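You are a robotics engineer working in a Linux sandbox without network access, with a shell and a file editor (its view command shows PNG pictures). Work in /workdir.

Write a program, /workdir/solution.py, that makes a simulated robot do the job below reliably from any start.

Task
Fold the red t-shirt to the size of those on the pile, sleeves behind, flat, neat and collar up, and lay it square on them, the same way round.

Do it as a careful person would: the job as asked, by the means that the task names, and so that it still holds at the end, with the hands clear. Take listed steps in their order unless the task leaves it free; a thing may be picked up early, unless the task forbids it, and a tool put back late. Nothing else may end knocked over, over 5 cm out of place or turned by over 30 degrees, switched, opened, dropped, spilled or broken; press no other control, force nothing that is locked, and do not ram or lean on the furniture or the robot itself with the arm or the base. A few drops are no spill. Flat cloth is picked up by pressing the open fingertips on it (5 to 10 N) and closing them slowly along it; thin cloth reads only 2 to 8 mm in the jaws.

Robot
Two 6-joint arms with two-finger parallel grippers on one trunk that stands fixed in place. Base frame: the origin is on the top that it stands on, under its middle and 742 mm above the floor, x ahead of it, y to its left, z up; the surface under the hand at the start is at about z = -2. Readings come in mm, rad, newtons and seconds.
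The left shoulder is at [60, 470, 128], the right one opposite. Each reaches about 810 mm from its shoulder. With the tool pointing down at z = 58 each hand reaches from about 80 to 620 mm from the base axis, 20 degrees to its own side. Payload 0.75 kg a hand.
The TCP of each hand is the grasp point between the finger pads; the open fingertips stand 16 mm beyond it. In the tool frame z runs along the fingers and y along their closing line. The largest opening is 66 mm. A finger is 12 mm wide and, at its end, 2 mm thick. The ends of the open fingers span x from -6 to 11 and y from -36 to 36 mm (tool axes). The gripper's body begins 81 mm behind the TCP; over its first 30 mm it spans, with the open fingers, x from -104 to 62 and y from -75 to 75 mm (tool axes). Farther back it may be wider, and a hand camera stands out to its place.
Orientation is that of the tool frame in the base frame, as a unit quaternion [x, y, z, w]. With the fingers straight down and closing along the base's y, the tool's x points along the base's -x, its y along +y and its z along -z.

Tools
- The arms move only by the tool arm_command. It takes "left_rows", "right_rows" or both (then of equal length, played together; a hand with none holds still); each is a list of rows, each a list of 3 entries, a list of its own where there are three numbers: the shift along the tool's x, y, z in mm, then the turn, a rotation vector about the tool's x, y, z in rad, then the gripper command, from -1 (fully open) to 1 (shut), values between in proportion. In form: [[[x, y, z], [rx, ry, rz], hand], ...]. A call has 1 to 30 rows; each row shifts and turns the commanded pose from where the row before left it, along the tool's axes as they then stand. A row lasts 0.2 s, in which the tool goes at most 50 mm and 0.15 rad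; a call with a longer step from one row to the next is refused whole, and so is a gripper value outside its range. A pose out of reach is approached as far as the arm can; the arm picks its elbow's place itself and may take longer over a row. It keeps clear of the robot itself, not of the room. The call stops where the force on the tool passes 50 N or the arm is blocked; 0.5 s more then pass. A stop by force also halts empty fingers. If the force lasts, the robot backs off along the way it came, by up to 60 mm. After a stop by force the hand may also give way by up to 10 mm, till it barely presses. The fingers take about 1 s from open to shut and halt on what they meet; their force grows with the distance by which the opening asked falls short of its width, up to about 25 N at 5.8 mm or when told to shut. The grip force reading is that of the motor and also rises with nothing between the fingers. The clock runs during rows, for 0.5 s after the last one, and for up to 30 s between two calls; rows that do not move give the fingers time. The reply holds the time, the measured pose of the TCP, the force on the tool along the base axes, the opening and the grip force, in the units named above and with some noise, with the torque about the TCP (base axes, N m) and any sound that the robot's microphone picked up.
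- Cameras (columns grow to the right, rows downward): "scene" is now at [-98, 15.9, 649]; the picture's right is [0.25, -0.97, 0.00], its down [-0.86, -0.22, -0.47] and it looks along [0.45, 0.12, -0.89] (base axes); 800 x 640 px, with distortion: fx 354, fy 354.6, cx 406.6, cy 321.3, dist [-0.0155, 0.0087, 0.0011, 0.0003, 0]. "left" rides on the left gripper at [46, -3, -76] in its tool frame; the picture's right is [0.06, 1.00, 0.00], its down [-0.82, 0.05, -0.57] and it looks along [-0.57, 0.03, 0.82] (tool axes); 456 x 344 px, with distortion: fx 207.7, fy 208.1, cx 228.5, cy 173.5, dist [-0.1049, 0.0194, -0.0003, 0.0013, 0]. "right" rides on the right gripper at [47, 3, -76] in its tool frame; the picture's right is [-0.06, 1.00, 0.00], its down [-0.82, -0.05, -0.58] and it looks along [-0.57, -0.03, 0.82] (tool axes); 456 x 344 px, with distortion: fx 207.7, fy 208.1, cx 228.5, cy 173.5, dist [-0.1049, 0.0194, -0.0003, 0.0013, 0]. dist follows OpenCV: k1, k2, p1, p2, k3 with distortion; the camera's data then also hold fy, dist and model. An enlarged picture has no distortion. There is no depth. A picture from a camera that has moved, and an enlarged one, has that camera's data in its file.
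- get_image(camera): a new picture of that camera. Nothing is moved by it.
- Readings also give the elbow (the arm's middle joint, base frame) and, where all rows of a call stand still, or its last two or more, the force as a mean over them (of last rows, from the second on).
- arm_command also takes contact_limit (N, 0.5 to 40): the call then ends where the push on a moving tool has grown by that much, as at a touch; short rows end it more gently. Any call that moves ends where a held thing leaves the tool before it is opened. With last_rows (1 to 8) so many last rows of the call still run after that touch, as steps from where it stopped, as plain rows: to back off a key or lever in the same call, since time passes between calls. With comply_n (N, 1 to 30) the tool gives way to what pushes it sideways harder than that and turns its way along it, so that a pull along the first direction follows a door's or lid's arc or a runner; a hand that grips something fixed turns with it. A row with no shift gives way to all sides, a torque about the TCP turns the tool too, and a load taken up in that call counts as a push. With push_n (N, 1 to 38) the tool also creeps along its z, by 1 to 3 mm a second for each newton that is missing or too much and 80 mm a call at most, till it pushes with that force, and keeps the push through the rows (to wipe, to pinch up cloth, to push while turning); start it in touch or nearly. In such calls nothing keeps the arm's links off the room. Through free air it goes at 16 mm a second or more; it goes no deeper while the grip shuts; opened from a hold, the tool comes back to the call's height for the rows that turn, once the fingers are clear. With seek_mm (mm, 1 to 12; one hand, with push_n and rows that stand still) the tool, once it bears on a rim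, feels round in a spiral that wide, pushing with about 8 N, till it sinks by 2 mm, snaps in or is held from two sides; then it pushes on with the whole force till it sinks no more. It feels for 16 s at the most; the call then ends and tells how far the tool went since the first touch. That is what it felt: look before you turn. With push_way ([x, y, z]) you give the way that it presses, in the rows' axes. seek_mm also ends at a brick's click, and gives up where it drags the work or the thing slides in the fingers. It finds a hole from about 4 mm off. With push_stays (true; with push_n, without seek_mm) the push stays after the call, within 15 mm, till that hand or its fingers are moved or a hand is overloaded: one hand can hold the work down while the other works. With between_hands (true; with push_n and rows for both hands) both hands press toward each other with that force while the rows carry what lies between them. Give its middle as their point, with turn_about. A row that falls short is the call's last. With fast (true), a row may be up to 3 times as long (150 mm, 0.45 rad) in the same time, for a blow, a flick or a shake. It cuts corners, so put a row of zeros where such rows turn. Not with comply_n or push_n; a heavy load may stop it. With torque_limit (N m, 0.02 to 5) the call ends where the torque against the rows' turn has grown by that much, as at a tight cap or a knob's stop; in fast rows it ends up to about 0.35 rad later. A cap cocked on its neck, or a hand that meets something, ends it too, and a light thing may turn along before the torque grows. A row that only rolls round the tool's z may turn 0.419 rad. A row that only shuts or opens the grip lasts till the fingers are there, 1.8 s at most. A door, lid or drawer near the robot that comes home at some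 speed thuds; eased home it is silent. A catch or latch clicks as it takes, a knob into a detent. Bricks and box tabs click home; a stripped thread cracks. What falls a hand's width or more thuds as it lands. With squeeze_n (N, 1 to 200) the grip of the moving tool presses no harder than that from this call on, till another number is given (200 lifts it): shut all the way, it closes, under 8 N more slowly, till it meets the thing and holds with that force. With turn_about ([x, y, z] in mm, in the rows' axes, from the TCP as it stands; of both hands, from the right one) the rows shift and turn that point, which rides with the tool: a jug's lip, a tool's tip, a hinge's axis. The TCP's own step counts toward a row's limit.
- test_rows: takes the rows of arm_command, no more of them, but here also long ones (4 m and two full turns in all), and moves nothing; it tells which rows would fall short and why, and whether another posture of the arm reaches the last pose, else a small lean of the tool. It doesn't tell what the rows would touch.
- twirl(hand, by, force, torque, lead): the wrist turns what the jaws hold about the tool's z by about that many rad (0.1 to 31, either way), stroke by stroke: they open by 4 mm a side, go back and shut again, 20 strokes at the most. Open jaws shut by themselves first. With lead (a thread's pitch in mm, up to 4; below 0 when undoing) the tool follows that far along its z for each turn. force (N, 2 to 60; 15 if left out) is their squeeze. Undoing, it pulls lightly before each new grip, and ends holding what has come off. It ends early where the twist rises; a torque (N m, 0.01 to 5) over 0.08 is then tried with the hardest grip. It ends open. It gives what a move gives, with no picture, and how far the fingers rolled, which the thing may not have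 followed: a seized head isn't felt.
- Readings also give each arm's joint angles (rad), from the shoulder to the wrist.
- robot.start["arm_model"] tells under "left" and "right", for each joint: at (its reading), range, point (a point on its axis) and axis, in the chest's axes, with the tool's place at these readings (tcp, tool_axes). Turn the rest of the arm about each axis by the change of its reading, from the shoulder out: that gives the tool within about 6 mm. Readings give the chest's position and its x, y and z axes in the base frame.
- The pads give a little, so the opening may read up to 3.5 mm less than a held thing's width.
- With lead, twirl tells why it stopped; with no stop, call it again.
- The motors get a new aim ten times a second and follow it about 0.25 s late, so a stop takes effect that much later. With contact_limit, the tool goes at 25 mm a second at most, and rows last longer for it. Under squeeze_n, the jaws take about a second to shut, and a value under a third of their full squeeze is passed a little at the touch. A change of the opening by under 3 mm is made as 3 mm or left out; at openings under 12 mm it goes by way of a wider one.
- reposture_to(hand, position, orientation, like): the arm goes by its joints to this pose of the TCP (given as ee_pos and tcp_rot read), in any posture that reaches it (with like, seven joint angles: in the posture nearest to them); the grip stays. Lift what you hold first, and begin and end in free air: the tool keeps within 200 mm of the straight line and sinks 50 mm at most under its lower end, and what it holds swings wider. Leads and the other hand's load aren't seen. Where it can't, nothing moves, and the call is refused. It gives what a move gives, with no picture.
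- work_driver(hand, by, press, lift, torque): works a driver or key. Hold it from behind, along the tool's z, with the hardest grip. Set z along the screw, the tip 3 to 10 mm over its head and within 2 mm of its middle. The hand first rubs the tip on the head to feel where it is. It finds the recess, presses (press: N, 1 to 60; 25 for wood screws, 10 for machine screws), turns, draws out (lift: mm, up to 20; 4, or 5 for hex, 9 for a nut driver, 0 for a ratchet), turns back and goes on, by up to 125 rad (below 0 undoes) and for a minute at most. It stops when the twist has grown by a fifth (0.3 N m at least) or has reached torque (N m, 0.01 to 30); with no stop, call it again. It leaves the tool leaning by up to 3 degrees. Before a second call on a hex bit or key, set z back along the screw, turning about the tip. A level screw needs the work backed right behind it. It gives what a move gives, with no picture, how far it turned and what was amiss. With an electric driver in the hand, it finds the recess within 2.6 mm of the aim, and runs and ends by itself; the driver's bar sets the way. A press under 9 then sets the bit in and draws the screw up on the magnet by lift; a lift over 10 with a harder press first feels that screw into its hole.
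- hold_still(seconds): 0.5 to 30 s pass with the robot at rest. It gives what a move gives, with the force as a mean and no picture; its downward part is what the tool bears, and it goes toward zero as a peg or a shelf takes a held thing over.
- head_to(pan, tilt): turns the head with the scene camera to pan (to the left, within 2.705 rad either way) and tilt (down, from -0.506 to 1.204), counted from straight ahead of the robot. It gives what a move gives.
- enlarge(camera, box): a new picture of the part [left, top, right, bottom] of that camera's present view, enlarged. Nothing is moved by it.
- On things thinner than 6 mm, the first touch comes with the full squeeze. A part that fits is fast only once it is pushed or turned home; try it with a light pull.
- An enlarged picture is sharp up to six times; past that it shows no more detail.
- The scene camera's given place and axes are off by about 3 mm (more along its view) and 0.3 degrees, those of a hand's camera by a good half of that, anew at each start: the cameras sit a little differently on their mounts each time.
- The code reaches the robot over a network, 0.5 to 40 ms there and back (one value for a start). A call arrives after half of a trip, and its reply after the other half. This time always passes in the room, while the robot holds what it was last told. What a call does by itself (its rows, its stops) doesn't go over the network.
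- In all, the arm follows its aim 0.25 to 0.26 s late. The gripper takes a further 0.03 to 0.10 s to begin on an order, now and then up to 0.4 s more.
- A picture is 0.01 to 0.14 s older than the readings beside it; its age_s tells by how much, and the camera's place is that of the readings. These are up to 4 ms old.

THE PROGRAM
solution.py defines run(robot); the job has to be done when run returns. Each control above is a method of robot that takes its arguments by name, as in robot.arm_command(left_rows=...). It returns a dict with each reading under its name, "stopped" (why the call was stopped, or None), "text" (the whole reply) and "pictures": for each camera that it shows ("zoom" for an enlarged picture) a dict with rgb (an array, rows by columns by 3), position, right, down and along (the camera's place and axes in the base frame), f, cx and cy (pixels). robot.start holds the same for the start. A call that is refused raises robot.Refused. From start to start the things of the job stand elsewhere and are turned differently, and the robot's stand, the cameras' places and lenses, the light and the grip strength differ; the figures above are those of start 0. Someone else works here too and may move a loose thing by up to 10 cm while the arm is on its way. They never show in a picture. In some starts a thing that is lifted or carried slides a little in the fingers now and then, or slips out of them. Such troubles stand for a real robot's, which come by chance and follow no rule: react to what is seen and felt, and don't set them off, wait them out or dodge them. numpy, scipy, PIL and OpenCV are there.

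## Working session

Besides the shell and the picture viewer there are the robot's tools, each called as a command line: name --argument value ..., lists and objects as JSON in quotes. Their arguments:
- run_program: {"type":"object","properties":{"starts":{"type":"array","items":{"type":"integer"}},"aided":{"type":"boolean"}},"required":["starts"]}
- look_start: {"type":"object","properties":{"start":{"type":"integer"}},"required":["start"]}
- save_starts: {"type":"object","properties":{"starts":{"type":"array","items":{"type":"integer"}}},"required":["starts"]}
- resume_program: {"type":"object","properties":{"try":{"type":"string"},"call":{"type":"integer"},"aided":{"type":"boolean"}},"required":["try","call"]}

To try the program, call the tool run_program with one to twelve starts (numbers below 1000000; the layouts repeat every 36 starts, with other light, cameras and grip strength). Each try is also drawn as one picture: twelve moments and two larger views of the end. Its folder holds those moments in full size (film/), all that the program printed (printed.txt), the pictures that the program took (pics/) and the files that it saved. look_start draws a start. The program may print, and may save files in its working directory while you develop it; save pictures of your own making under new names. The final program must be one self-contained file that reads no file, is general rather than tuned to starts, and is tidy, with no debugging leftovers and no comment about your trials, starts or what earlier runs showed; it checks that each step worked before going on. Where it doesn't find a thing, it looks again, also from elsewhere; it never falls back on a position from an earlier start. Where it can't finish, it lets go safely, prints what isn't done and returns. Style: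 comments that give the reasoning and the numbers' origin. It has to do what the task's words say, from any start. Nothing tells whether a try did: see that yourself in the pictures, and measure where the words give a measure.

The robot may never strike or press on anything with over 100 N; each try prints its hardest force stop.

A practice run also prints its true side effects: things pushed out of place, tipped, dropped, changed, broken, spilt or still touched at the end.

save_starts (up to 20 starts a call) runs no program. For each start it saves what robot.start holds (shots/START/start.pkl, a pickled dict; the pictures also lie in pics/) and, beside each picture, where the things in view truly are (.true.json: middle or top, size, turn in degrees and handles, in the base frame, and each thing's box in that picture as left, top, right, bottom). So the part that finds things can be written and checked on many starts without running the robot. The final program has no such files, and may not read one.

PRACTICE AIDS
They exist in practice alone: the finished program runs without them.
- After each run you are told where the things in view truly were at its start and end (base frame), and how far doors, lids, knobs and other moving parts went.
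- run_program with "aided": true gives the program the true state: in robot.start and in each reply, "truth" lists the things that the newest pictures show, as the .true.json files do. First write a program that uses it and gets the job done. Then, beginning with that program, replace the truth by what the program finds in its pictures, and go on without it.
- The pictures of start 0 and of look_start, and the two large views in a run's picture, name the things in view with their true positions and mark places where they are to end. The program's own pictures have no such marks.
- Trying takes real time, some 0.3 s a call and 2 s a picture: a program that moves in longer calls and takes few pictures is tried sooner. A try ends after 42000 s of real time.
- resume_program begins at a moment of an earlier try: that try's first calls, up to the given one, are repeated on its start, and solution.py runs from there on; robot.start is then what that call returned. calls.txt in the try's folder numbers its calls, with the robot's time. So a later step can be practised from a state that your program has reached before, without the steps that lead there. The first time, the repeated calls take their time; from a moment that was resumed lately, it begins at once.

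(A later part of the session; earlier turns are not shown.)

```bash
cd /workdir && cat src/c_arms.py
```

```text
# ------------------------------------------------------------------ poses of the hands

def orientation(facing, lean=0j):
    """Fingers down, the tool's -x along `facing`; then the fingertips lean toward `lean`, by its length."""
    upright = np.array([[-facing.real, -facing.imag, 0], [-facing.imag, facing.real, 0], [0, 0, -1]])
    return Rotation.from_rotvec([lean.imag, -lean.real, 0]).as_matrix() @ upright


class Pose(namedtuple("Pose", "place z rot opening")):
    """Where the fingertips are, how the tool is turned and how far it is open."""

    def moved(self, by=0, up=0, **changes):
        return self._replace(place=self.place + by, z=self.z + up, **changes)

    def point(self, in_tool):
        return xyz(self.place, self.z) + np.asarray(in_tool) @ self.rot.T

    @property
    def facing(self):
        return unit(complex(self.rot[1, 1] - self.rot[0, 0], -self.rot[1, 0] - self.rot[0, 1]))

    @property
    def lowest(self):
        """The height of the lowest corner of the fingertips, which span x from -6 to 11."""
        return self.point([(x, y * self.opening / 2, 0) for x in (-6, 11) for y in (-1, 1)])[:, 2].min()

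    @property
    def lean(self):
        return np.arccos(np.clip(-self.rot[2, 2], -1, 1))


def joints(hand, pose):
    """Heading, upper arm from upright, elbow from straight, forearm's twist, wrist's bend and tool's roll."""
    x, y, z = pose.point((0, 0, -WRIST_TO_TIP)) - xyz(SHOULDER[hand], SHOULDER_Z)
    span = np.clip(np.linalg.norm((x, y, z)), 10, UPPER_ARM + FOREARM)
    elbow = np.arccos((span ** 2 - UPPER_ARM ** 2 - FOREARM ** 2) / (2 * UPPER_ARM * FOREARM))
    heading, upper = np.arctan2(y, x), np.arctan2(np.hypot(x, y), z) - np.angle(UPPER_ARM + FOREARM * turn(elbow))
    tool = Rotation.from_euler("ZY", (heading, upper + elbow)).as_matrix().T @ pose.rot
    sideways = tool[0] + 1j * tool[1]
    twist = np.angle(sideways[2] ** 2) / 2
    sideways /= turn(twist)
    return np.array([heading, upper, elbow, twist, np.arctan2(sideways[2].real, tool[2, 2]),
                     np.arctan2(*sideways[:2].imag)])


def pose_of(hand, angles, opening):
    heading, upper, elbow = angles[:3]
    wrist = (UPPER_ARM + FOREARM * turn(elbow)) * turn(upper)      # up + i * outward
    rot = (Rotation.from_euler("ZY", (heading, upper + elbow)) * Rotation.from_euler("ZYZ", angles[3:])).as_matrix()
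    x, y, z = WRIST_TO_TIP * rot[:, 2]
    return Pose(SHOULDER[hand] + wrist.imag * turn(heading) + complex(x, y), SHOULDER_Z + wrist.real + z, rot, opening)


def reachable(hand, pose):
    angles = joints(hand, pose)
    return np.all((JOINT_RANGES[:, 0] < angles) & (angles < JOINT_RANGES[:, 1]))


def clear_of_wall(pose):
    return pose.point(BODY)[:, 0].max() < FAR_LIMIT - 30


def has_room(hand, pose):
    """Whether the forearm and the gripper's body keep clear of the mast, the arm's own base and the wall."""
    body = pose.point(BODY)[:, :2] @ (1, 1j)
    forearm = SHOULDER[hand] + np.linspace(0.5, 1, 11) * (body[-1] - SHOULDER[hand])
    return (abs(pose.place - MAST) > 120 and np.abs(np.r_[body, forearm] - MAST).min() > 85
            and np.abs(body - SHOULDER[hand]).min() > 143 and clear_of_wall(pose))


def carrying(hand, place, z, facing, opening=0, lean=0j):
    """The pose at a place. If the reach asks for that, it leans away from the shoulder, and at last falls a little short."""
    away = unit(place - SHOULDER[hand])
    for short, kept in product((0, 10, 20, 35), lean * np.array([1, 0.6, 0.3, 0])):
        for more in np.arange(0, 1.55 - abs(kept), 0.05):
            pose = Pose(place - short * away, z, orientation(facing, kept + more * away), opening)
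            if reachable(hand, pose) and clear_of_wall(pose):
                return pose
    raise Failed(f"the {hand} hand does not reach far enough")


def apart(poses):
    left, right = (pose.point(BODY) for pose in poses)
    return np.linalg.norm(left[:, None] - right, axis=2).min() > 90


def carrying_both(places, heights, facings, tilt=0j):
    """Poses for the left and the right hand side by side, their bodies leaning apart as far as they must."""
    inward = unit(places[1] - places[0])
    for lean in np.arange(0, 1.3, 0.1):
        poses = [carrying(hand, place, z, facing, 0, tilt + lean * inward * SIDE[hand])
                 for hand, place, z, facing in zip(HANDS, places, heights, facings)]
        if apart(poses):
            return poses
    raise Failed("the hands would meet")


def withdrawn(hand, pose, distance):
    """The pose drawn back along the fingers, or more steeply if there is no room behind them."""
    x, y, z = -distance * pose.rot[:, 2]
    lean = pose.lean * unit(complex(*pose.rot[:2, 2]))
    for part in (1, 0.5, 0):
        back = carrying(hand, pose.place + part * complex(x, y), pose.z + max(z, distance / 2), pose.facing,
                        pose.opening, lean)
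        if has_room(hand, back):
            break
    return back


# A pinch on the cloth's edge: one finger on the cloth and one, `outward` of it, on the table, so that
# all layers come between them. `slack` is how far the closing line may be turned from `outward`.
# The hand faces to the side of `facing`, or else away from its shoulder. On thick cloth the inner finger
# would hold the outer one off the table, and the lowest layers would pass under it: so the hand is tilted
# by `dip`, outer finger down, and scoops.
Grip = namedtuple("Grip", "place outward opening slack facing dip", defaults=[None, 0])


def pinching(hand, grip):
    """(cost, pose) for each way to make a pinch. For reach, the hand leans about the closing line."""
    away = grip.facing or grip.place - SHOULDER[hand]
    ways = []
    for twist, lean in product(np.linspace(-1, 1, 7) * grip.slack, np.arange(0, 1.01, 0.05)):
        facing = 1j * grip.outward * turn(twist)
        facing *= 1 if dot(facing, away) > 0 else -1
        # The fingers' ends span x from -6 to 11; leaning, they bear on the corner at 11.
        bearing = 2.5 + 6 * min(1, lean / 0.3)
        rot = orientation(facing, lean * facing)
        rot = rot @ Rotation.from_rotvec([grip.dip * np.sign(dot(1j * facing, grip.outward)), 0, 0]).as_matrix()
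        pose = Pose(grip.place + bearing * facing, TABLE_Z, rot, grip.opening)
        if has_room(hand, pose) and reachable(hand, pose) and reachable(hand, pose.moved(up=45)):
            ways.append((lean + 0.7 * abs(twist), pose))
    return ways


def plan_pinch(grips):
    """The most upright poses for one or two pinches that keep the hands apart, or None."""
    ways = product(*(pinching(hand, grip) for hand, grip in grips.items()))
    for way in sorted(ways, key=lambda way: sum(cost ** 2 for cost, _ in way)):
        poses = [pose for _, pose in way]
        if len(poses) == 1 or apart(poses):
            return dict(zip(grips, poses))
    return None


# ------------------------------------------------------------------ moving

class Arms:
    """Turns way points into rows. Rows count from the commanded pose, so that is kept here as `aim`."""

    def __init__(self, robot):
        self.robot = robot
        self.readings = robot.hold_still(seconds=0.5)
        self.aim = {hand: self.read(hand) for hand in HANDS}

    def read(self, hand):
        rot = Rotation.from_quat(self.readings[hand + "_tcp_rot"]).as_matrix()
        x, y, z = np.array(self.readings[hand + "_ee_pos"]) + TCP_TO_TIP * rot[:, 2]
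        return Pose(complex(x, y), z, rot, min(self.readings[hand + "_opening"], FULL_OPENING))

    def holds(self, hand):
        """Empty jaws read 0; one ply of the shirt reads about 1 mm."""
        return self.aim[hand].opening == 0 and self.read(hand).opening > 0.6

    def move(self, ways, step=46, **options):
        """Go through each hand's list of poses, both hands in step. Returns the hand that touched, if any."""
        tracks = {hand: [self.aim[hand]] for hand in ways}
        legs = list(zip(*ways.values()))
        for goals, stride in zip(legs, np.broadcast_to(step, len(legs))):
            starts = [track[-1] for track in tracks.values()]
            turns = [Rotation.from_matrix(a.rot.T @ b.rot).as_rotvec() for a, b in zip(starts, goals)]
            longest = max(np.hypot(abs(b.place - a.place), b.z - a.z) for a, b in zip(starts, goals))
            count = int(np.ceil(max(1, longest / stride, np.linalg.norm(turns, axis=1).max() / 0.147)))
            for track, a, b, spin in zip(tracks.values(), starts, goals, turns):
                track += [Pose(a.place + part * (b.place - a.place), a.z + part * (b.z - a.z),
                               a.rot @ Rotation.from_rotvec(part * spin).as_matrix(), b.opening)
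                          for part in np.arange(1, count + 1) / count]
        for first in range(0, len(next(iter(tracks.values()))) - 1, 30):
            touched = self.play({hand: track[first:first + 31] for hand, track in tracks.items()}, options)
            if touched:
                return touched
        return None

    def play(self, tracks, options):
        rows = {hand + "_rows": [self.row(a, b) for a, b in zip(track, track[1:])] for hand, track in tracks.items()}
        try:
            self.readings = self.robot.arm_command(**rows, **options)
        except self.robot.Refused as refusal:
            raise Failed(f"a move was refused: {refusal}") from None
        stopped = self.readings["stopped"] or ""
        touch = re.search(r"\((\w+) hand\).*as much as was asked", stopped)
        short = re.search(r"\w+ hand out of reach.*(would meet|short by \d\d)", self.readings["text"])
        for hand, track in tracks.items():
            self.aim[hand] = track[-1]
            if stopped or short:
                self.settle(hand)
        if short or stopped and not touch:
            raise Failed(stopped or short[0])
        return touch[1] if touch else None

    def settle(self, hand):
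        """Count on from where the hand has really got to."""
        self.aim[hand] = self.read(hand)._replace(opening=self.aim[hand].opening)

    @staticmethod
    def row(a, b):
        tcp = (0, 0, -TCP_TO_TIP)
        return [(a.rot.T @ (b.point(tcp) - a.point(tcp))).tolist(),
                Rotation.from_matrix(a.rot.T @ b.rot).as_rotvec().tolist(),
                float(np.clip(1 - 2 * b.opening / FULL_OPENING, -1, 1))]

    def swing(self, hand, goal):
        """Way points on which all joints turn evenly, so that none meets its end; raised where they would dip."""
        start, parts, way = self.aim[hand], np.linspace(0, 1, 5)[1:-1], []
        for part in parts:
            angles = (1 - part) * joints(hand, start) + part * joints(hand, goal)
            pose, lowest = pose_of(hand, angles, goal.opening), start.z + part * (goal.z - start.z)
            while (pose.z < lowest or not clear_of_wall(pose)) and angles[1] > JOINT_RANGES[1, 0]:
                angles[1] -= 0.02
                pose = pose_of(hand, angles, goal.opening)
            way.append(pose)
        return way + [goal]

    def approach(self, poses, distance=75):
        """Bring the empty hands to poses over the table, from `distance` behind them."""
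        self.move({hand: self.swing(hand, withdrawn(hand, goal, distance)) + [goal] for hand, goal in poses.items()})

    def touch_down(self, hands, surface=TABLE_Z):
        """Lower the hands till they touch. Joint friction also sets off the stop, so high ones don't count."""
        hands = list(hands)
        for _ in range(10):
            touched = self.move({hand: [self.aim[hand]._replace(z=surface - 20)] for hand in hands},
                                step=5, contact_limit=5)
            if touched and self.read(touched).lowest < surface + 14:
                hands.remove(touched)
            if not hands:
                return
            if not touched:
                break
        raise Failed("the fingers did not find the table")

    def pressed(self, hand):
        """The aim that makes a touching hand press with 5 to 10 N.

        The soft arm gives with the square of its reach, and a little outward too.
        """
        out = self.aim[hand].place - SHOULDER[hand]
        depth = 2.5 + 1.1 * (abs(out) / 200) ** 2
        return self.aim[hand].moved(-0.4 * depth * unit(out))._replace(z=self.read(hand).z - depth)

    def shut(self, shifts):
        """Shut the fingers while the hands shift, and wait till they are there: the cloth reads 8 mm at most."""
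        self.move({hand: [self.aim[hand].moved(shift, opening=0)] * 2 for hand, shift in shifts.items()},
                  step=2, squeeze_n=24)
        for _ in range(3):
            if max(self.read(hand).opening for hand in shifts) > 8:
                self.readings = self.robot.hold_still(seconds=0.5)
```

```bash
cd /workdir && cat src/a_base.py src/b_see.py
```

```text
"""Fold the red t-shirt and lay it on the pile.

The shirt is opened by lifting it at two corners and laying it down again, till
it lies flat, face down, collar toward the robot. Sides and sleeves are folded
onto its back and the hem up to the collar. The packet is then lifted by its
fold and turned over onto the pile, which brings the collar on top.

Lengths are in mm, angles in rad. A place on the table is a complex number
x + iy, a direction is one of length 1, and multiplying by it turns.
"""
from collections import namedtuple
from itertools import combinations, product
import re

import cv2
import numpy as np
from scipy.ndimage import gaussian_filter1d, maximum_filter1d
from scipy.spatial import cKDTree
from scipy.spatial.transform import Rotation

HANDS = ("left", "right")
SIDE = {"left": 1, "right": -1}

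# The robot, from its description and its arm model.
SHOULDER = {"left": 60 + 470j, "right": 60 - 470j}
SHOULDER_Z = 128
UPPER_ARM, FOREARM = 306, 300
TCP_TO_TIP, WRIST_TO_TIP = 16, 216
# A little inside the joints' ends; the elbow keeps 0.43 rad from straight, where it would be weak and jerky.
JOINT_RANGES = np.array([(-3, 3), (-1.5, 1.38), (0.43, 2.8), (-1.6, 1.6), (-1.7, 2.1), (-2.9, 2.9)])
EASY_ROLL, FULL_ROLL = 1.35, 2.6        # the joint ends at 3.1
FULL_OPENING = 66
MAST = -15 + 0j             # carries the scene camera
# Middles of balls of about 30 mm radius that cover the gripper's body (tool axes, from the tips).
BODY = np.array([(0, -50, -120), (0, 0, -120), (0, 50, -120), (35, 0, -105),
                 (-45, 0, -130), (-80, 0, -130), (0, 0, -175), (0, 0, -220)])

# The robot stands on the work top, so that is within about 1 cm of z = 0. This is near
# enough for the cameras; the fingers find the top by touch each time.
TABLE_Z = -4
PILE_HEIGHT = 36            # two folded shirts
PACKET_HEIGHT = 52          # the middle of the rounded edge of a third one on top
TUB_HEIGHT = 70

# Half the outline of the flat shirt: along its axis from the collar + i * across.
# Collar tip, shoulder, upper and lower end of the cuff, armpit, hem corner.
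HALF_SHIRT = np.array([51j, 8 + 60j, 105 + 243j, 187 + 198j, 172 + 158j, 430 + 157j])
CUFF, HEM = HALF_SHIRT[2], HALF_SHIRT[5]
CHEST = 165                 # from the collar tips to the middle of the print
WAIST = 225                 # from the hem to the cross fold: the hem then comes to lie just under the shoulders
CREASE = 98                 # from the axis to a side fold: half the pile's width, and what the pinch gathers


class Failed(Exception):
    """A step did not work."""


# ------------------------------------------------------------------ geometry

def unit(z):
    return z / np.maximum(np.abs(z), 1e-9)


def dot(a, b):
    return (a * np.conj(b)).real


def turn(angle):
    return np.exp(1j * angle)


def xy(places):
    return np.stack([np.real(places), np.imag(places)], axis=-1)


def xyz(places, z):
    return np.stack(np.broadcast_arrays(np.real(places), np.imag(places), z), axis=-1).astype(float)


def resample(line, spacing):
    """Evenly spaced points along a polyline."""
    line = np.asarray(line, complex)
    run = np.r_[0, np.cumsum(np.abs(np.diff(line)))]
    return np.interp(np.arange(0, run[-1], spacing), run, line)


def mirrored(half, spacing):
    """Points all round the shape of which `half` is the left half."""
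    return resample(np.r_[half, np.conj(half)[::-1], half[0]], spacing)


def grid(low, high, spacing):
    """Points filling the rectangle between two corners."""
    return np.add.outer(np.arange(low.real, high.real + 1, spacing),
                        1j * np.arange(low.imag, high.imag + 1, spacing))


class Frame(namedtuple("Frame", "origin axis")):
    """A thing's own coordinates on the table. The length of `axis` is its scale."""

    def at(self, own):
        return self.origin + self.axis * own

    def own(self, place):
        return (place - self.origin) / self.axis

    def carry(self, own):
        return Frame(self.at(own.origin), self.axis * own.axis)

    def relative(self, frame):
        return Frame(self.own(frame.origin), frame.axis / self.axis)

    def along(self, distance):
        return Frame(self.at(distance), self.axis)

    @property
    def ahead(self):
        return unit(self.axis)


class Outline:
    """A closed outline on the table: anticlockwise points with their outward normals."""

    SPACING = 2

    def __init__(self, ring, height):
        self.height = height
        self.area = (np.conj(ring) * np.roll(ring, -1)).imag.sum() / 2
        if self.area < 0:
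            ring, self.area = ring[::-1], -self.area
        ring = gaussian_filter1d(ring, 1.5, mode="wrap")
        self.points = resample(np.r_[ring, ring[0]], self.SPACING)
        self.normals = -1j * unit(np.roll(self.points, -2) - np.roll(self.points, 2))
        self.tree = cKDTree(xy(self.points))

    def distance(self, places):
        return self.tree.query(xy(places))[0]

    def covers(self, places):
        nearest = self.tree.query(xy(places))[1]
        return dot(places - self.points[nearest], self.normals[nearest]) < 0

    def filled(self):
        corners = [complex(*corner) for corner in (self.tree.mins, self.tree.maxes)]
        places = grid(*corners, 10).ravel()
        return np.r_[self.points, places[self.covers(places)]]

    def edge(self, near, direction, half_width=6):
        """Where the line through `near` leaves the shape going along `direction`."""
        own = (self.points - near) / direction
        hits = own.real[(np.abs(own.imag) < half_width) & (dot(self.normals, direction) > 0)]
        if not len(hits):
            raise Failed("the shirt's edge is not where it should be")
        closest = hits[np.argmin(np.abs(hits))]
        return near + direction * hits[np.abs(hits - closest) < 15].mean()

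    def corners(self, leg=30):
        """(place, outward direction, bend) of each corner that points outward."""
        steps = leg // self.SPACING
        before = unit(self.points - np.roll(self.points, steps))
        after = unit(np.roll(self.points, -steps) - self.points)
        bend = np.angle(after / before)
        peaks = (bend == maximum_filter1d(bend, steps + 1, mode="wrap")) & (bend > 0.5)
        return [(self.points[i], unit(before[i] - after[i]), bend[i]) for i in np.flatnonzero(peaks)]

    def fit(self, shape, frame, weights=1.0, spread=(15, 0.1, 0.04)):
        """Shift, turn and scale `frame` a little, so that `shape`, given in it, lies on the outline.

        `spread` is how much of each is to be expected. Points without a partner count less and less.
        """
        stiffness = np.diag(1 / np.array([spread[0], *spread]) ** 2)
        weights = np.broadcast_to(weights, shape.shape)
        weights = 2 * weights / weights.sum()       # as telling as eight points good to 2 mm
        change, fitted = np.zeros(4), frame
        for doubt in (30, 20, 20, 12, 12, 8, 8, 6, 6, 6):
            places = fitted.at(shape)
            gap, partner = self.tree.query(xy(places))
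            normal, arm = self.normals[partner], places - fitted.origin
            slope = np.c_[normal.real, normal.imag, dot(1j * arm, normal), dot(arm, normal)]
            pull = slope.T * weights / (1 + (gap / doubt) ** 2) ** 2
            miss = dot(places - self.points[partner], normal)
            change -= np.linalg.solve(pull @ slope + stiffness, pull @ miss + stiffness @ change)
            fitted = Frame(frame.origin + complex(*change[:2]), frame.axis * np.exp(change[3] + 1j * change[2]))
        return fitted


# ------------------------------------------------------------------ pictures

class Picture:
    """A camera's picture, sorted into the colours of the things."""

    def __init__(self, data):
        self.position = np.array(data["position"], float)
        self.axes = np.array([data["right"], data["down"], data["along"]], float)
        self.lens = np.array([[data["f"], 0, data["cx"]], [0, data.get("fy", data["f"]), data["cy"]], [0, 0, 1]])
        self.distortion = np.array(data.get("dist", np.zeros(5)), float)

        # The pale top is taken for white, which cancels the light's and the camera's colour cast.
        rgb = cv2.GaussianBlur(np.asarray(data["rgb"], np.float32), (0, 0), 0.8) + 4
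        top, bottom = rgb.max(axis=2), rgb.min(axis=2)
        pale = (bottom > 0.6 * np.percentile(bottom, 97)) & (np.abs(np.log(rgb[..., 0] / rgb[..., 1])) < 0.25)
        white = np.median(rgb[pale], axis=0) if pale.mean() > 0.02 else np.full(3, top.max())
        r, g, b = cv2.split(rgb / white.astype(np.float32))
        self.light = (r + g + b) / 3
        self.black = np.maximum(r, g) < 0.42
        self.red = (r > 1.18 * g + 0.1) & (r > 1.2 * b)
        self.yellow = (g > 1.6 * b) & (r > 0.85 * g) & (g > 0.55) & ~self.red
        self.green = (g > 1.17 * r) & (g > 1.08 * b) & (g > 0.2)
        self.blue = (b > 1.15 * r + 0.15) & (b > g)
        self.black &= ~self.red

    def pixels(self, points):
        seen = (np.reshape(points, (-1, 3)) - self.position) @ self.axes.T
        found = cv2.projectPoints(seen, np.zeros(3), np.zeros(3), self.lens, self.distortion)[0]
        return found.reshape(np.shape(points)[:-1] + (2,))

    def places(self, pixels, height):
        """Where the pixels' rays meet the level `height` above the table."""
        flat = cv2.undistortPoints(np.asarray(pixels, float).reshape(-1, 1, 2), self.lens, self.distortion)[:, 0]
        rays = np.c_[flat, np.ones(len(flat))] @ self.axes
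        reach = (TABLE_Z + height - self.position[2]) / np.minimum(rays[:, 2], -1e-3)
        return complex(*self.position[:2]) + reach * (rays[:, 0] + 1j * rays[:, 1])

    def sample(self, layer, places, height):
        """The values of `layer` at places in the room; zero outside the picture."""
        column, row = np.moveaxis(np.rint(self.pixels(xyz(places, TABLE_Z + height))).astype(int), -1, 0)
        inside = (row >= 0) & (row < layer.shape[0]) & (column >= 0) & (column < layer.shape[1])
        return layer[row * inside, column * inside] * inside

    @staticmethod
    def borders(mask):
        mask = cv2.morphologyEx(mask.astype(np.uint8), cv2.MORPH_OPEN, np.ones((3, 3)))
        mask = cv2.morphologyEx(mask, cv2.MORPH_CLOSE, np.ones((3, 3)))
        rings = cv2.findContours(mask, cv2.RETR_EXTERNAL, cv2.CHAIN_APPROX_NONE)[0]
        return [ring[:, 0] for ring in rings if len(ring) > 60]

    def outline(self, mask, height):
        """The largest garment-sized patch of `mask` within the arms' reach, or None."""
        rings = [self.places(ring, height) for ring in self.borders(mask)]
        found = [Outline(ring, height) for ring in rings
                 if -100 < ring.mean().real < 620 and abs(ring.mean().imag) < 640
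                 and np.abs(ring - ring.mean()).max() < 450]
        return max((o for o in found if o.area > 100 ** 2), key=lambda o: o.area, default=None)

    def shirt(self, height):
        return self.outline(self.red | self.yellow, height)

    def shirt_edge(self, height):
        """Places on the shirt's true edge: not where a finger or the picture's frame cuts it off."""
        hidden = cv2.morphologyEx(self.black.astype(np.uint8), cv2.MORPH_OPEN, np.ones((3, 3)))
        hidden[:len(hidden) // 3] = 0       # the fingers don't reach into the top third: that is shadow
        hidden[[0, -1]] = hidden[:, [0, -1]] = 1
        hidden = cv2.dilate(hidden, np.ones((11, 11)))
        edge = [p for ring in self.borders(self.red | self.yellow) for p in ring if not hidden[p[1], p[0]]]
        return self.places(edge, height) if edge else np.zeros(0, complex)


# ------------------------------------------------------------------ recognising things

def find_square_end(outline, depth):
    """The frame, in its middle and pointing inward, of a straight edge as wide as the shirt's body,
    from which both sides run on squarely for `depth`. None if there is none."""
    corner = 1j * HEM.imag
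    shape = resample([corner + depth, corner, -corner, -corner + depth], 6)
    best, best_miss = None, 6
    for (a, _, _), (b, _, _) in combinations(outline.corners(), 2):
        if 220 < abs(a - b) < 350:
            axis = 1j * unit(a - b)
            axis *= 1 if dot(axis, outline.points.mean() - a) > 0 else -1
            end = outline.fit(shape, Frame((a + b) / 2, axis), spread=(30, 0.2, 0.01))
            miss = np.sqrt(np.mean(outline.distance(end.at(shape)) ** 2))
            if miss < best_miss + 3 * (best is None) and 0.92 < abs(end.axis) < 1.08:
                best, best_miss = end, miss
    return best


def free_length(outline, hem):
    """How far up from the hem both sides are clear of the sleeves."""
    own = hem.own(outline.points)
    return own.real[(np.abs(own.imag) > HEM.imag + 22) & (own.real > 60)].min(initial=260)


def find_chest(picture):
    """The direction toward the collar, if the print on the chest shows: a lemon with a leaf at its upper right."""
    lemon, leaf = picture.yellow, picture.green
    if lemon.sum() < 50:
        return None
    places = picture.places(np.argwhere(lemon)[:, ::-1], 8)
    middle = complex(np.median(places.real), np.median(places.imag))
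    around = middle + grid(-70 - 70j, 70 + 70j, 2)
    lemon, leaf = (around[picture.sample(mask, around, 8)] for mask in (lemon, leaf))
    if 4 * len(lemon) < 2500 or 4 * len(leaf) < 100:
        return None
    return Frame(lemon.mean(), unit(leaf.mean() - lemon.mean()) * turn(0.41))


def find_hem_corners(outline, chest):
    """Both corners of the hem, if it lies open: the ends of a straight edge below the chest or of a square end."""
    hem = find_square_end(outline, 130) or chest and chest.along(CHEST - HEM.real)
    if hem is None:
        return None
    corners = [corner for corner in outline.corners() if corner[2] > 0.9]
    expected = hem.at(1j * HEM.imag * np.array([1, -1]))
    found = [min(corners, key=lambda corner: abs(corner[0] - place)) for place in expected if corners]
    places = np.array([corner[0] for corner in found])
    if (found and np.abs(places - expected).max() < 90 and 250 < abs(places[0] - places[1]) < 340
            and outline.distance(resample(places, 10)).max() < 30):
        return found
    return None


def find_flat(outline, chest, leeway):
    """If the shirt lies flat, face up and collar away from the robot: the frame of the line on which to lift it
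    for halving. A print more than `leeway` off its place means that the front has slid over the back."""
    hem = chest and find_square_end(outline, 190)
    if hem is None or hem.ahead.real < 0.7 or hem.own(outline.points).real.max() < HEM.real - 2 * leeway:
        return None
    astray = hem.own(chest.origin) - (HEM.real - CHEST)
    waist = WAIST + astray.real / 2
    if abs(astray) > leeway or free_length(outline, hem) < waist + 10:
        return None
    return Frame(hem.at(waist), hem.ahead)


def find_collar(picture, expected, height, reach=36):
    """The frame between the collar's tips, within `reach` of `expected`, and how clearly it shows:
    by what part the shadow under the front of the neckline is darker than the cloth to both sides."""
    across = np.linspace(-0.92, 0.92, 31)
    neckline = resample(52 * (np.abs(across) ** 2.3 - 1 + 1j * across), 3)
    normals = 1j * unit(np.gradient(neckline))
    shifts = grid(-reach * (1 + 1j), reach * (1 + 1j), 2).ravel()
    inside, shadow, band = (picture.sample(picture.light, expected.at(shifts[:, None] + neckline + off * normals), height)
                            for off in (7, 0, -6))
    clarity = np.clip(1 - 2 * shadow / (inside + band + 1e-6), -0.2, 0.2).mean(axis=1) * (shadow.min(axis=1) > 0)
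    return expected.along(shifts[clarity.argmax()]), clarity.max()


# The halved shirt: its frame lies in the middle of the fold. The rest are places in that frame: between
# the collar's tips, and where the line of the left side fold meets the shoulder's edge and the hem.
Halved = namedtuple("Halved", "frame collar shoulder hem")


def find_halved(outline, picture, laid):
    chest = find_chest(picture)
    if chest is None:
        return None
    corner = 1j * HEM.imag
    fold = outline.fit(resample([corner + 25, corner, -corner, -corner + 25], 6), laid.along(-15), spread=(30, 0.2, 0.03))
    fold = Frame(fold.origin, fold.ahead)
    collar = fold.own(find_collar(picture, fold.along(fold.own(chest.origin) + CHEST), 8)[0].origin)
    shoulder = collar + complex(3 - np.interp(CREASE, HALF_SHIRT[:3].imag, HALF_SHIRT[:3].real), CREASE)
    edge = fold.own(outline.edge(fold.at(shoulder), fold.axis))
    # The shoulder slopes away, so farther out the hem shows from under it, unless it falls far short.
    own = fold.own(outline.points[dot(outline.normals, fold.axis) > 0.98]) - edge
    showing = own[(own.imag > -10) & (own.imag < 70) & (own.real > -40)]
    hem = edge + min(np.median(showing.real), 0) if len(showing) > 6 else None
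    return Halved(fold, collar, min(edge, shoulder, key=np.real), hem)


class Box(namedtuple("Box", "frame length width")):
    """A folded shirt: its frame lies in its middle and points along its length."""

    def filled(self, margin=0):
        corner = complex(self.length / 2 + margin, self.width / 2 + margin)
        return self.frame.at(grid(-corner, corner, 10)).ravel()

    def corners(self):
        return self.frame.at(np.add.outer((-self.length, self.length), (-1j * self.width, 1j * self.width)).ravel() / 2)

    def beyond(self, places):
        """How far places lie beyond the ends, and beyond the sides."""
        return np.abs(xy(self.frame.own(places))) - (self.length / 2, self.width / 2)


def fit_box(outline, about):
    """The rectangle whose sides the outline follows, lengthwise within 45 degrees of `about`."""
    # Raised to the fourth power, the directions of all four sides agree.
    sides = unit(np.roll(outline.points, 20) - outline.points) / about
    axis = about * turn(np.angle(np.sum(sides ** 4)) / 4)
    ends = [np.percentile(dot(outline.points, way)[dot(outline.normals, way) > 0.7], 70)
            for way in axis * np.array([1, -1, 1j, -1j])]
    middle = axis * complex(ends[0] - ends[1], ends[2] - ends[3]) / 2
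    return Box(Frame(middle, axis), ends[0] + ends[1], ends[2] + ends[3])


def find_pile(picture):
    """The top shirt of the pile, with its frame pointing to its collar, or None."""
    outline = picture.outline(picture.green, PILE_HEIGHT - 10)
    if outline is None:
        return None
    box = fit_box(outline, 1)
    if box.width > box.length:
        box = fit_box(outline, 1j * box.frame.axis)
    # The collar's band and shadow make one end's middle much less even than the other's.
    band = grid(box.length / 2 - 75 - 20j, box.length / 2 - 22 + 20j, 2)
    contrast = [picture.sample(picture.light, box.frame.at(end * band), PILE_HEIGHT).mean(axis=1).std()
                for end in (1, -1)]
    axis = box.frame.axis * (1 if contrast[0] > contrast[1] else -1)
    return box._replace(frame=Frame(box.frame.origin, axis))


def judge_packet(outline, picture, pile):
    """Measure the folded shirt on the pile. Returns its box, how far left of its middle the collar lies,
    and its faults, each as a part of what is allowed."""
    box = fit_box(outline, pile.frame.axis)
    collar, clarity = find_collar(picture, box.frame.along(box.length / 2), PACKET_HEIGHT + 8)
    aside = box.frame.own(collar.origin).imag
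    # What stands higher than the rest seems farther from the camera than it is.
    nearer = outline.points - 14 * unit(outline.points - complex(*picture.position[:2]))
    jutting = np.minimum(box.beyond(outline.points).max(axis=1), box.beyond(nearer).max(axis=1))
    around = box.filled(60)
    bare = box.beyond(around[picture.sample(picture.green, around, PILE_HEIGHT - 10)]).max(axis=1)
    return box, aside, {
        "its length is wrong": abs(box.length - pile.length - 10) / 25,     # being thicker, it seems 10 mm longer
        "its width is wrong": abs(box.width - pile.width - 5) / 25,
        "its edges are off the pile's": np.abs(pile.beyond(box.corners()) - (5, 2)).max() / 25,
        "it leaves the pile bare": np.sort(np.r_[bare, np.zeros(4)])[-4] / 25,
        "something sticks out": jutting.max() / 15,
        "it is not square": (1 - outline.area / (box.length * box.width)) / 0.15,
        "its collar is not in the middle": abs(aside) / 25,
        "its collar does not show": 0.045 / max(clarity, 0.03)}


def find_tub(picture):
    """Places covered by the tub. Only under it is there blue both at table and at rim height."""
    places = grid(100 - 700j, 760 + 760j, 10)
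    covered = picture.sample(picture.blue, places, 0) & picture.sample(picture.blue, places, TUB_HEIGHT)
    covered = cv2.morphologyEx(covered.astype(np.uint8), cv2.MORPH_CLOSE, np.ones((5, 5)))
    covered = cv2.morphologyEx(covered, cv2.MORPH_OPEN, np.ones((5, 5)))
    return places[cv2.dilate(covered, np.ones((5, 5))) > 0]     # the rim is wider than the foot
```

```bash
cd /workdir && cat src/z_dev.py; cat exp/e7.py; cat dev/last.sh dev/sum.sh dev/mk.sh
```

```text
# ================= DEV ONLY =================
import os, sys, time, pickle, traceback
from PIL import Image
START = int(os.getcwd().split('start')[-1]) if 'start' in os.getcwd() else -1
T0 = time.time(); D = {'n': 0, 'truth': [], 'raw': None, 'view': None, 'h': 0}
def c2(z): return f"({z.real:.0f},{z.imag:.0f})"
class Spy:
    def __init__(s, rb): s.rb = rb; s.start = rb.start; s.Refused = rb.Refused; s.calls = 0
    def __getattr__(s, name):
        f = getattr(s.rb, name)
        def g(**kw):
            r = f(**kw); s.calls += 1
            if r.get('pictures'):
                D['raw'] = list(r['pictures'].values())[0]
                if kw.get('camera') == 'scene': D['truth'] = r.get('truth') or []
            if name == 'arm_command':
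                st = [x.name for x in traceback.extract_stack()[:-1] if x.name not in ('move', 'play', 'g', 'w')][-2:]
                hs = [h for h in HANDS if h + '_rows' in kw]
                ex = [l.replace('approached as far as the arm can', '')[:170] for l in r['text'].split('\n') if 'reach' in l or 'sound' in l or 'short' in l]
                sp = (r['stopped'] or '').replace('the force on the tool changed by as much as was asked', 'touch').split(';')[0]
                print(f"#{s.calls} [{time.time()-T0:.0f} {r['time']:.1f}] {'/'.join(st)} n{len(kw[hs[0]+'_rows'])}", *[f"| {h[0]} {np.round(np.array(r[h+'_ee_pos'])+16*Rotation.from_quat(r[h+'_tcp_rot']).as_matrix()[:,2]).astype(int)} F{np.round(r[h+'_contact_force']).astype(int)} o{r[h+'_opening']}" for h in hs], sp, ex or '')
            return r
        return g
def topv(raw, x0, x1, y0, y1, z, s=1.):
    p = Picture(raw); X, Y = np.meshgrid(np.arange(x1, x0, -s), np.arange(y1, y0, -s), indexing='ij')
    P = (np.stack([X, Y, np.full(X.shape, z)], -1) - p.position) @ p.axes.T; x, y = P[..., 0] / P[..., 2], P[..., 1] / P[..., 2]
    r2 = x * x + y * y; k = 1 + p.distortion[0] * r2 + p.distortion[1] * r2 * r2
    return cv2.remap(raw['rgb'], (p.lens[0, 0] * x * k + p.lens[0, 2]).astype(np.float32), (p.lens[1, 1] * y * k + p.lens[1, 2]).astype(np.float32), cv2.INTER_LINEAR)
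def wrap(cls, name):
    def deco(fn):
        old = getattr(cls, name)
        def w(*a, **k): return fn(old, *a, **k)
        setattr(cls, name, w); return fn
    return deco
def red_truth(): return next((t for t in D['truth'] if t['name'] == 'red t-shirt'), None)
@wrap(Job, 'see_shirt')
def _(old, s, height=3):
    o, p = old(s, height); D['n'] += 1; t = red_truth(); n = f"t{D['n']:02d}"
    pickle.dump((D['raw'], t, D['truth']), open(n + '.pkl', 'wb'))
    lo = complex(o.points.real.min(), o.points.imag.min()); hi = complex(o.points.real.max(), o.points.imag.max()); m = (lo + hi) / 2
    R = 300 if max((hi - lo).real, (hi - lo).imag) > 310 else 175; sc = R / 250
    x1, y1 = m.real + R, m.imag + R; tv = topv(D['raw'], x1 - 2 * R + .01, x1, y1 - 2 * R + .01, y1, TABLE_Z + height, sc).copy()
    P = lambda z: (int((y1 - z.imag) / sc), int((x1 - z.real) / sc))
    for x in range(0, 700, 100): cv2.putText(tv, f'-{x}', (0, P(x + 0j)[1] + 4), 0, .4, (0, 160, 255))
    for y in range(-700, 700, 100): cv2.putText(tv, f'|{y}', (P(y * 1j)[0] - 2, 495), 0, .4, (0, 160, 255))
    if t and 'own_corners' in t:
        for i, c in enumerate(t['own_corners'] + [t['neck']]): q = P(complex(*c[:2])); cv2.circle(tv, q, 3, (0, 0, 255), -1); cv2.putText(tv, str(i), q, 0, .5, (0, 0, 255))
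    D['view'] = (n, tv, P); Image.fromarray(tv).save(n + '.png')
    print('LOOK', n, f'call {s.robot.calls} area {o.area/1000:.0f}', t and {k: (np.array(v).astype(int).tolist() if k != 'lies_open' else v) for k, v in t.items() if k not in ('name', 'box', 'corners')})
    return o, p
@wrap(Job, 'pinch')
def _(old, s, grips, outline, *a, **k):
    n, tv, P = D['view']; poses = plan_pinch(grips)
    for h, g in grips.items():
        cv2.line(tv, P(g.place - g.outward * g.opening / 2), P(g.place + g.outward * g.opening / 2), (0, 255, 0) if h == 'left' else (0, 255, 255), 2)
        print('PINCH', h, c2(g.place), f'out {np.degrees(np.angle(g.outward)):.0f}', poses and f'facing {np.degrees(np.angle(poses[h].facing)):.0f} lean {poses[h].lean:.2f}')
    Image.fromarray(tv).save(n + '.png')
    return old(s, grips, outline, *a, **k)
@wrap(Job, 'sight')
def _(old, s, hand, grip, outline, floor):
    r = old(s, hand, grip, outline, floor); D['h'] += 1; now = s.arms.read(hand)
    print('  sight', hand, f"h{D['h']:02d}", r is not None and c2(r), f'floor {floor:.0f}')
    x1, y1 = grip.place.real + 75, grip.place.imag + 75; tv = topv(D['raw'], x1 - 149.9, x1, y1 - 149.9, y1, floor + outline.height, .6).copy()
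    P = lambda z: (int((y1 - z.imag) / .6), int((x1 - z.real) / .6))
    for q in outline.points + (r or 0): cv2.circle(tv, P(q), 1, (0, 0, 255) if r is not None else (255, 0, 255), -1)
    cv2.circle(tv, P(grip.place + (r or 0)), 3, (0, 255, 0), -1); cv2.circle(tv, P(now.place), 3, (255, 255, 0), -1)
    Image.fromarray(tv).save(f"h{D['h']:02d}.png"); return r
@wrap(Job, 'slack')
def _(old, s):
    r = old(s); print(f"  slack {r:.0f} span {abs(s.arms.read('left').place-s.arms.read('right').place):.0f}"); return r
def own_truth(f):
    t = red_truth(); return t and [c2(f.own(complex(*q[:2]))) + f'{q[2]:.0f}' for q in t['own_corners'] + [t['neck']]]
_ff = find_flat
def find_flat(o, chest, leeway):
    r = _ff(o, chest, leeway); hem = find_square_end(o, 190)
    if hem: print('FLAT', bool(r), f'{abs(hem.axis):.2f} len {hem.own(o.points).real.max():.0f} free {free_length(o, hem):.0f}', chest and c2(hem.own(chest.origin)), own_truth(r or hem))
    return r
_jp = judge_packet
def judge_packet(o, p, pile):
    b, aside, faults = r = _jp(o, p, pile); t = red_truth(); g = next((q for q in D['truth'] if 'green' in q['name']), None); D['ptop'] = ptop = D.get('ptop') or 32
    print('PACK', D.get('tag', ''), D['view'][0], c2(pile.frame.own(b.frame.origin)), f'{np.degrees(np.angle(b.frame.axis / pile.frame.axis)):.0f} {b.length:.0f}x{b.width:.0f} col {aside:.0f}',
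          ' '.join(f'{k}{v*100:.0f}' for k, v in zip('LWEBJSCV', faults.values())), t and f"| mean {t['centre'][2]-ptop:.0f} top {t['top_z']-ptop:.0f} " + ' '.join(own_truth(pile.frame)), g and 'green ' + c2(pile.frame.own(complex(*g['centre'][:2]))))
    G = pile.frame.at(grid(-150 - 130j, 149 + 129j, 1))[::-1, ::-1]; px = p.pixels(xyz(G, TABLE_Z + PACKET_HEIGHT)).astype(np.float32); im = cv2.remap(D['raw']['rgb'], px[..., 0], px[..., 1], 1).copy()
    P = lambda q: (int(130 - pile.frame.own(q).imag), int(150 - pile.frame.own(q).real))
    for B, c in ((pile, (0, 160, 0)), (b, (0, 0, 255))): cv2.polylines(im, [np.array([P(q) for q in B.corners()[[0, 1, 3, 2]]])], True, c, 1)
    cv2.putText(im, D.get('tag', '') + f' {max(faults.values()):.2f}', (2, 295), 0, .5, (0, 0, 255)); Image.fromarray(im).save('p' + D['view'][0][1:] + '.png')
    pickle.dump(tuple(pile.frame) + tuple(pile[1:]), open('p' + D['view'][0][1:] + '.pkl', 'wb'))
    return r
@wrap(Job, 'inspect')
def _(old, s, k):
    D['tag'] = 'free'
    try: return old(s, k)
    finally: D['tag'] = ''
@wrap(Job, 'shove')
def _(old, s, p):
    print(f'PUSH {c2(p[0].place)}->{c2(p[-2].place)} f{np.degrees(np.angle(p[0].facing)):4.0f}>{np.degrees(np.angle(p[-1].facing)):4.0f} l{p[0].lean:.2f}'); return old(s, p)
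for _n in ('lay_by_corners', 'lay_by_hem', 'turn_round', 'drag', 'halve', 'take_off', 'return_pile'):
    @wrap(Job, _n)
    def _(old, s, *a, _n=_n):
        print('DO', _n, f'call {s.robot.calls} [{time.time()-T0:.0f}]')
        if time.time() - T0 > D.get('limit', 1e9) and _n != 'return_pile': raise TimeoutError
        return old(s, *a)
_fh = find_halved
def find_halved(o, p, laid):
    r = _fh(o, p, laid)
    if r: print('HALF', c2(laid.own(r.frame.origin)), f'{np.degrees(np.angle(r.frame.axis / laid.axis)):.0f}', c2(r.frame.own(find_chest(p).origin)), own_truth(r.frame), 'collar', c2(r.collar), 'hem-sh', r.hem and round((r.hem - r.shoulder).real))
    return r
@wrap(Job, 'see_pile')
def _(old, s, *a):
    b = old(s, *a); g = next((q for q in D['truth'] if 'green' in q['name']), None)
    if g and not s.top: D['ptop'] = g['top_z']
    print('PILE', c2(b.frame.origin), f'{np.degrees(np.angle(b.frame.axis)):.0f} {b.length:.0f}x{b.width:.0f}', *[t['name'][7] + c2(complex(*t['centre'][:2])) for t in D['truth'] if 'folded' in t['name']]); return b
_run = run
def run(robot):
    sys.stdout = open('log.txt', 'w', buffering=1)
    try: (globals().get('experiment') or _run)(Spy(robot))
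    except Exception: traceback.print_exc(file=sys.stdout)
D['limit'] = 3300
def side_views(job, top, tag):
    arms = job.arms; f = top.frame
    for hand, d, dist in (('left', 1j * f.ahead, 215),):
        try:
            pose = carrying(hand, f.origin + dist * d, 20, -d, 66, -.95 * d)
            arms.approach({hand: pose}, 100); job.picture(hand); Image.fromarray(D['raw']['rgb'][::-1, ::-1]).save(f's{tag}_{hand}.png')
            arms.move({hand: [withdrawn(hand, pose, 120)]}); job.park([hand], 560)
        except Failed as e: print('side', e)
@wrap(Job, 'stack')
def _(old, s, hanger, middle, strictness):
    s.picture('scene'); print('HANG', [f'{c2(hanger.start.own(s.arms.read(h).place))}{s.arms.read(h).z:.0f} o{s.arms.read(h).opening}' for h in HANDS], own_truth(hanger.start))
    V = {'P1': [(115, 370, 0), (-100, 138, .7), (-10, 85, .7), (80, 24, .7)],
         'P2': [(115, 370, 0), (-100, 130, .7), (-20, 125, .7), (50, 70, .7), (80, 24, .7)],
         'P3': [(115, 370, 0), (-100, 110, .1), (-10, 70, .1), (80, 22, .1)],
         'P4': [(115, 370, 0), (10, 290, .3), (-105, 150, .7), (-70, 70, .7), (20, 50, .7), (80, 24, .7)]}
    names = list(V); names = names[START % 4:] + names[:START % 4]
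    if not D.get('tried'):
        D['tried'] = 1; pile = s.see_pile(); frame = pile.frame.along(middle)
        for k in names[:3]:
            D['tag'] = k; s.cross_pile(hanger, frame, V[k], 30); f = judge_packet(*s.see_shirt(PACKET_HEIGHT), pile)[2]
            stop = k == names[2] or f['its length is wrong'] > 1.2
            s.cross_pile(hanger, frame, [(20, 120, 0.5), (0, 240, 0.2), (70, 370, 0)] + [(270, 370, 0)] * int(stop), 46)
            if stop: break
    D['tag'] = 'P0'
    old(s, hanger, middle, strictness)
    if D.get('patted'): return
    D['patted'] = 1; D['tag'] = 'rel'; top = judge_packet(*s.see_shirt(PACKET_HEIGHT), s.pile)[0]; arms = s.arms; f = top.frame
    side_views(s, top, 'a')
    z = s.floor + PILE_HEIGHT; spots = [f.at(q) for q in (85 + 55j, 15 + 45j, 15 - 45j, -70 - 45j)]
    P = lambda q, h: carrying('right', q, z + h, f.ahead, 40)
    arms.approach({'right': P(spots[0], 65)})
    arms.move({'right': [P(q, h) for q in spots for h in (65, 10, 10, 65)]}, step=35); s.park(['right'], 560)
    side_views(s, top, 'b')
#!/bin/bash
# last.sh RUN N cols width : the last N top views of every start
F=""; for d in $(ls -d /workdir/runs/$1_start* | sort -V); do F="$F $(ls $d/t??.png | tail -$2)"; done; python3 /workdir/dev/mont.py $3 $4 $F
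#!/bin/bash
for d in $(ls -d /workdir/runs/$1_start* | sort -V); do echo -n "== ${d##*start}: "; grep -vE "^(#|LOOK|PINCH|PILE|FLAT|HANG|  sight|  slack|    |  File|Traceback|$)" $d/log.txt | sed -E 's/^DO (\S+).*/\1/; s/^PUSH.*/push/; s/^PACK (\S*) .*/[\1]/; s/lay_by_//; s/^HALF.*hem-sh (.*)/H\1/; s/the shirt would not lie neatly: //; s/Attempt (.) failed:/A\1!/' | cut -c1-${2:-110} | tr '\n' ' '; echo; done
#!/bin/bash
# mock runs in parallel, short summary
for s in "$@"; do timeout 500 python3 /workdir/dev/mock.py $s >/dev/null & done; wait
for s in "$@"; do echo -n "== $s: "; grep -vE "^(#|LOOK|PINCH|PILE|FLAT|HALF|HANG|  sight|  slack|    )" /tmp/mock/000_start$s/log.txt | sed -E 's/^DO (\S+).*/\1/; s/^PUSH.*/push/; s/^PACK (\S*) .*/[\1]/; s/lay_by_//' | cut -c1-110 | uniq | head -${N:-30} | tr '\n' ' '; echo; done
```

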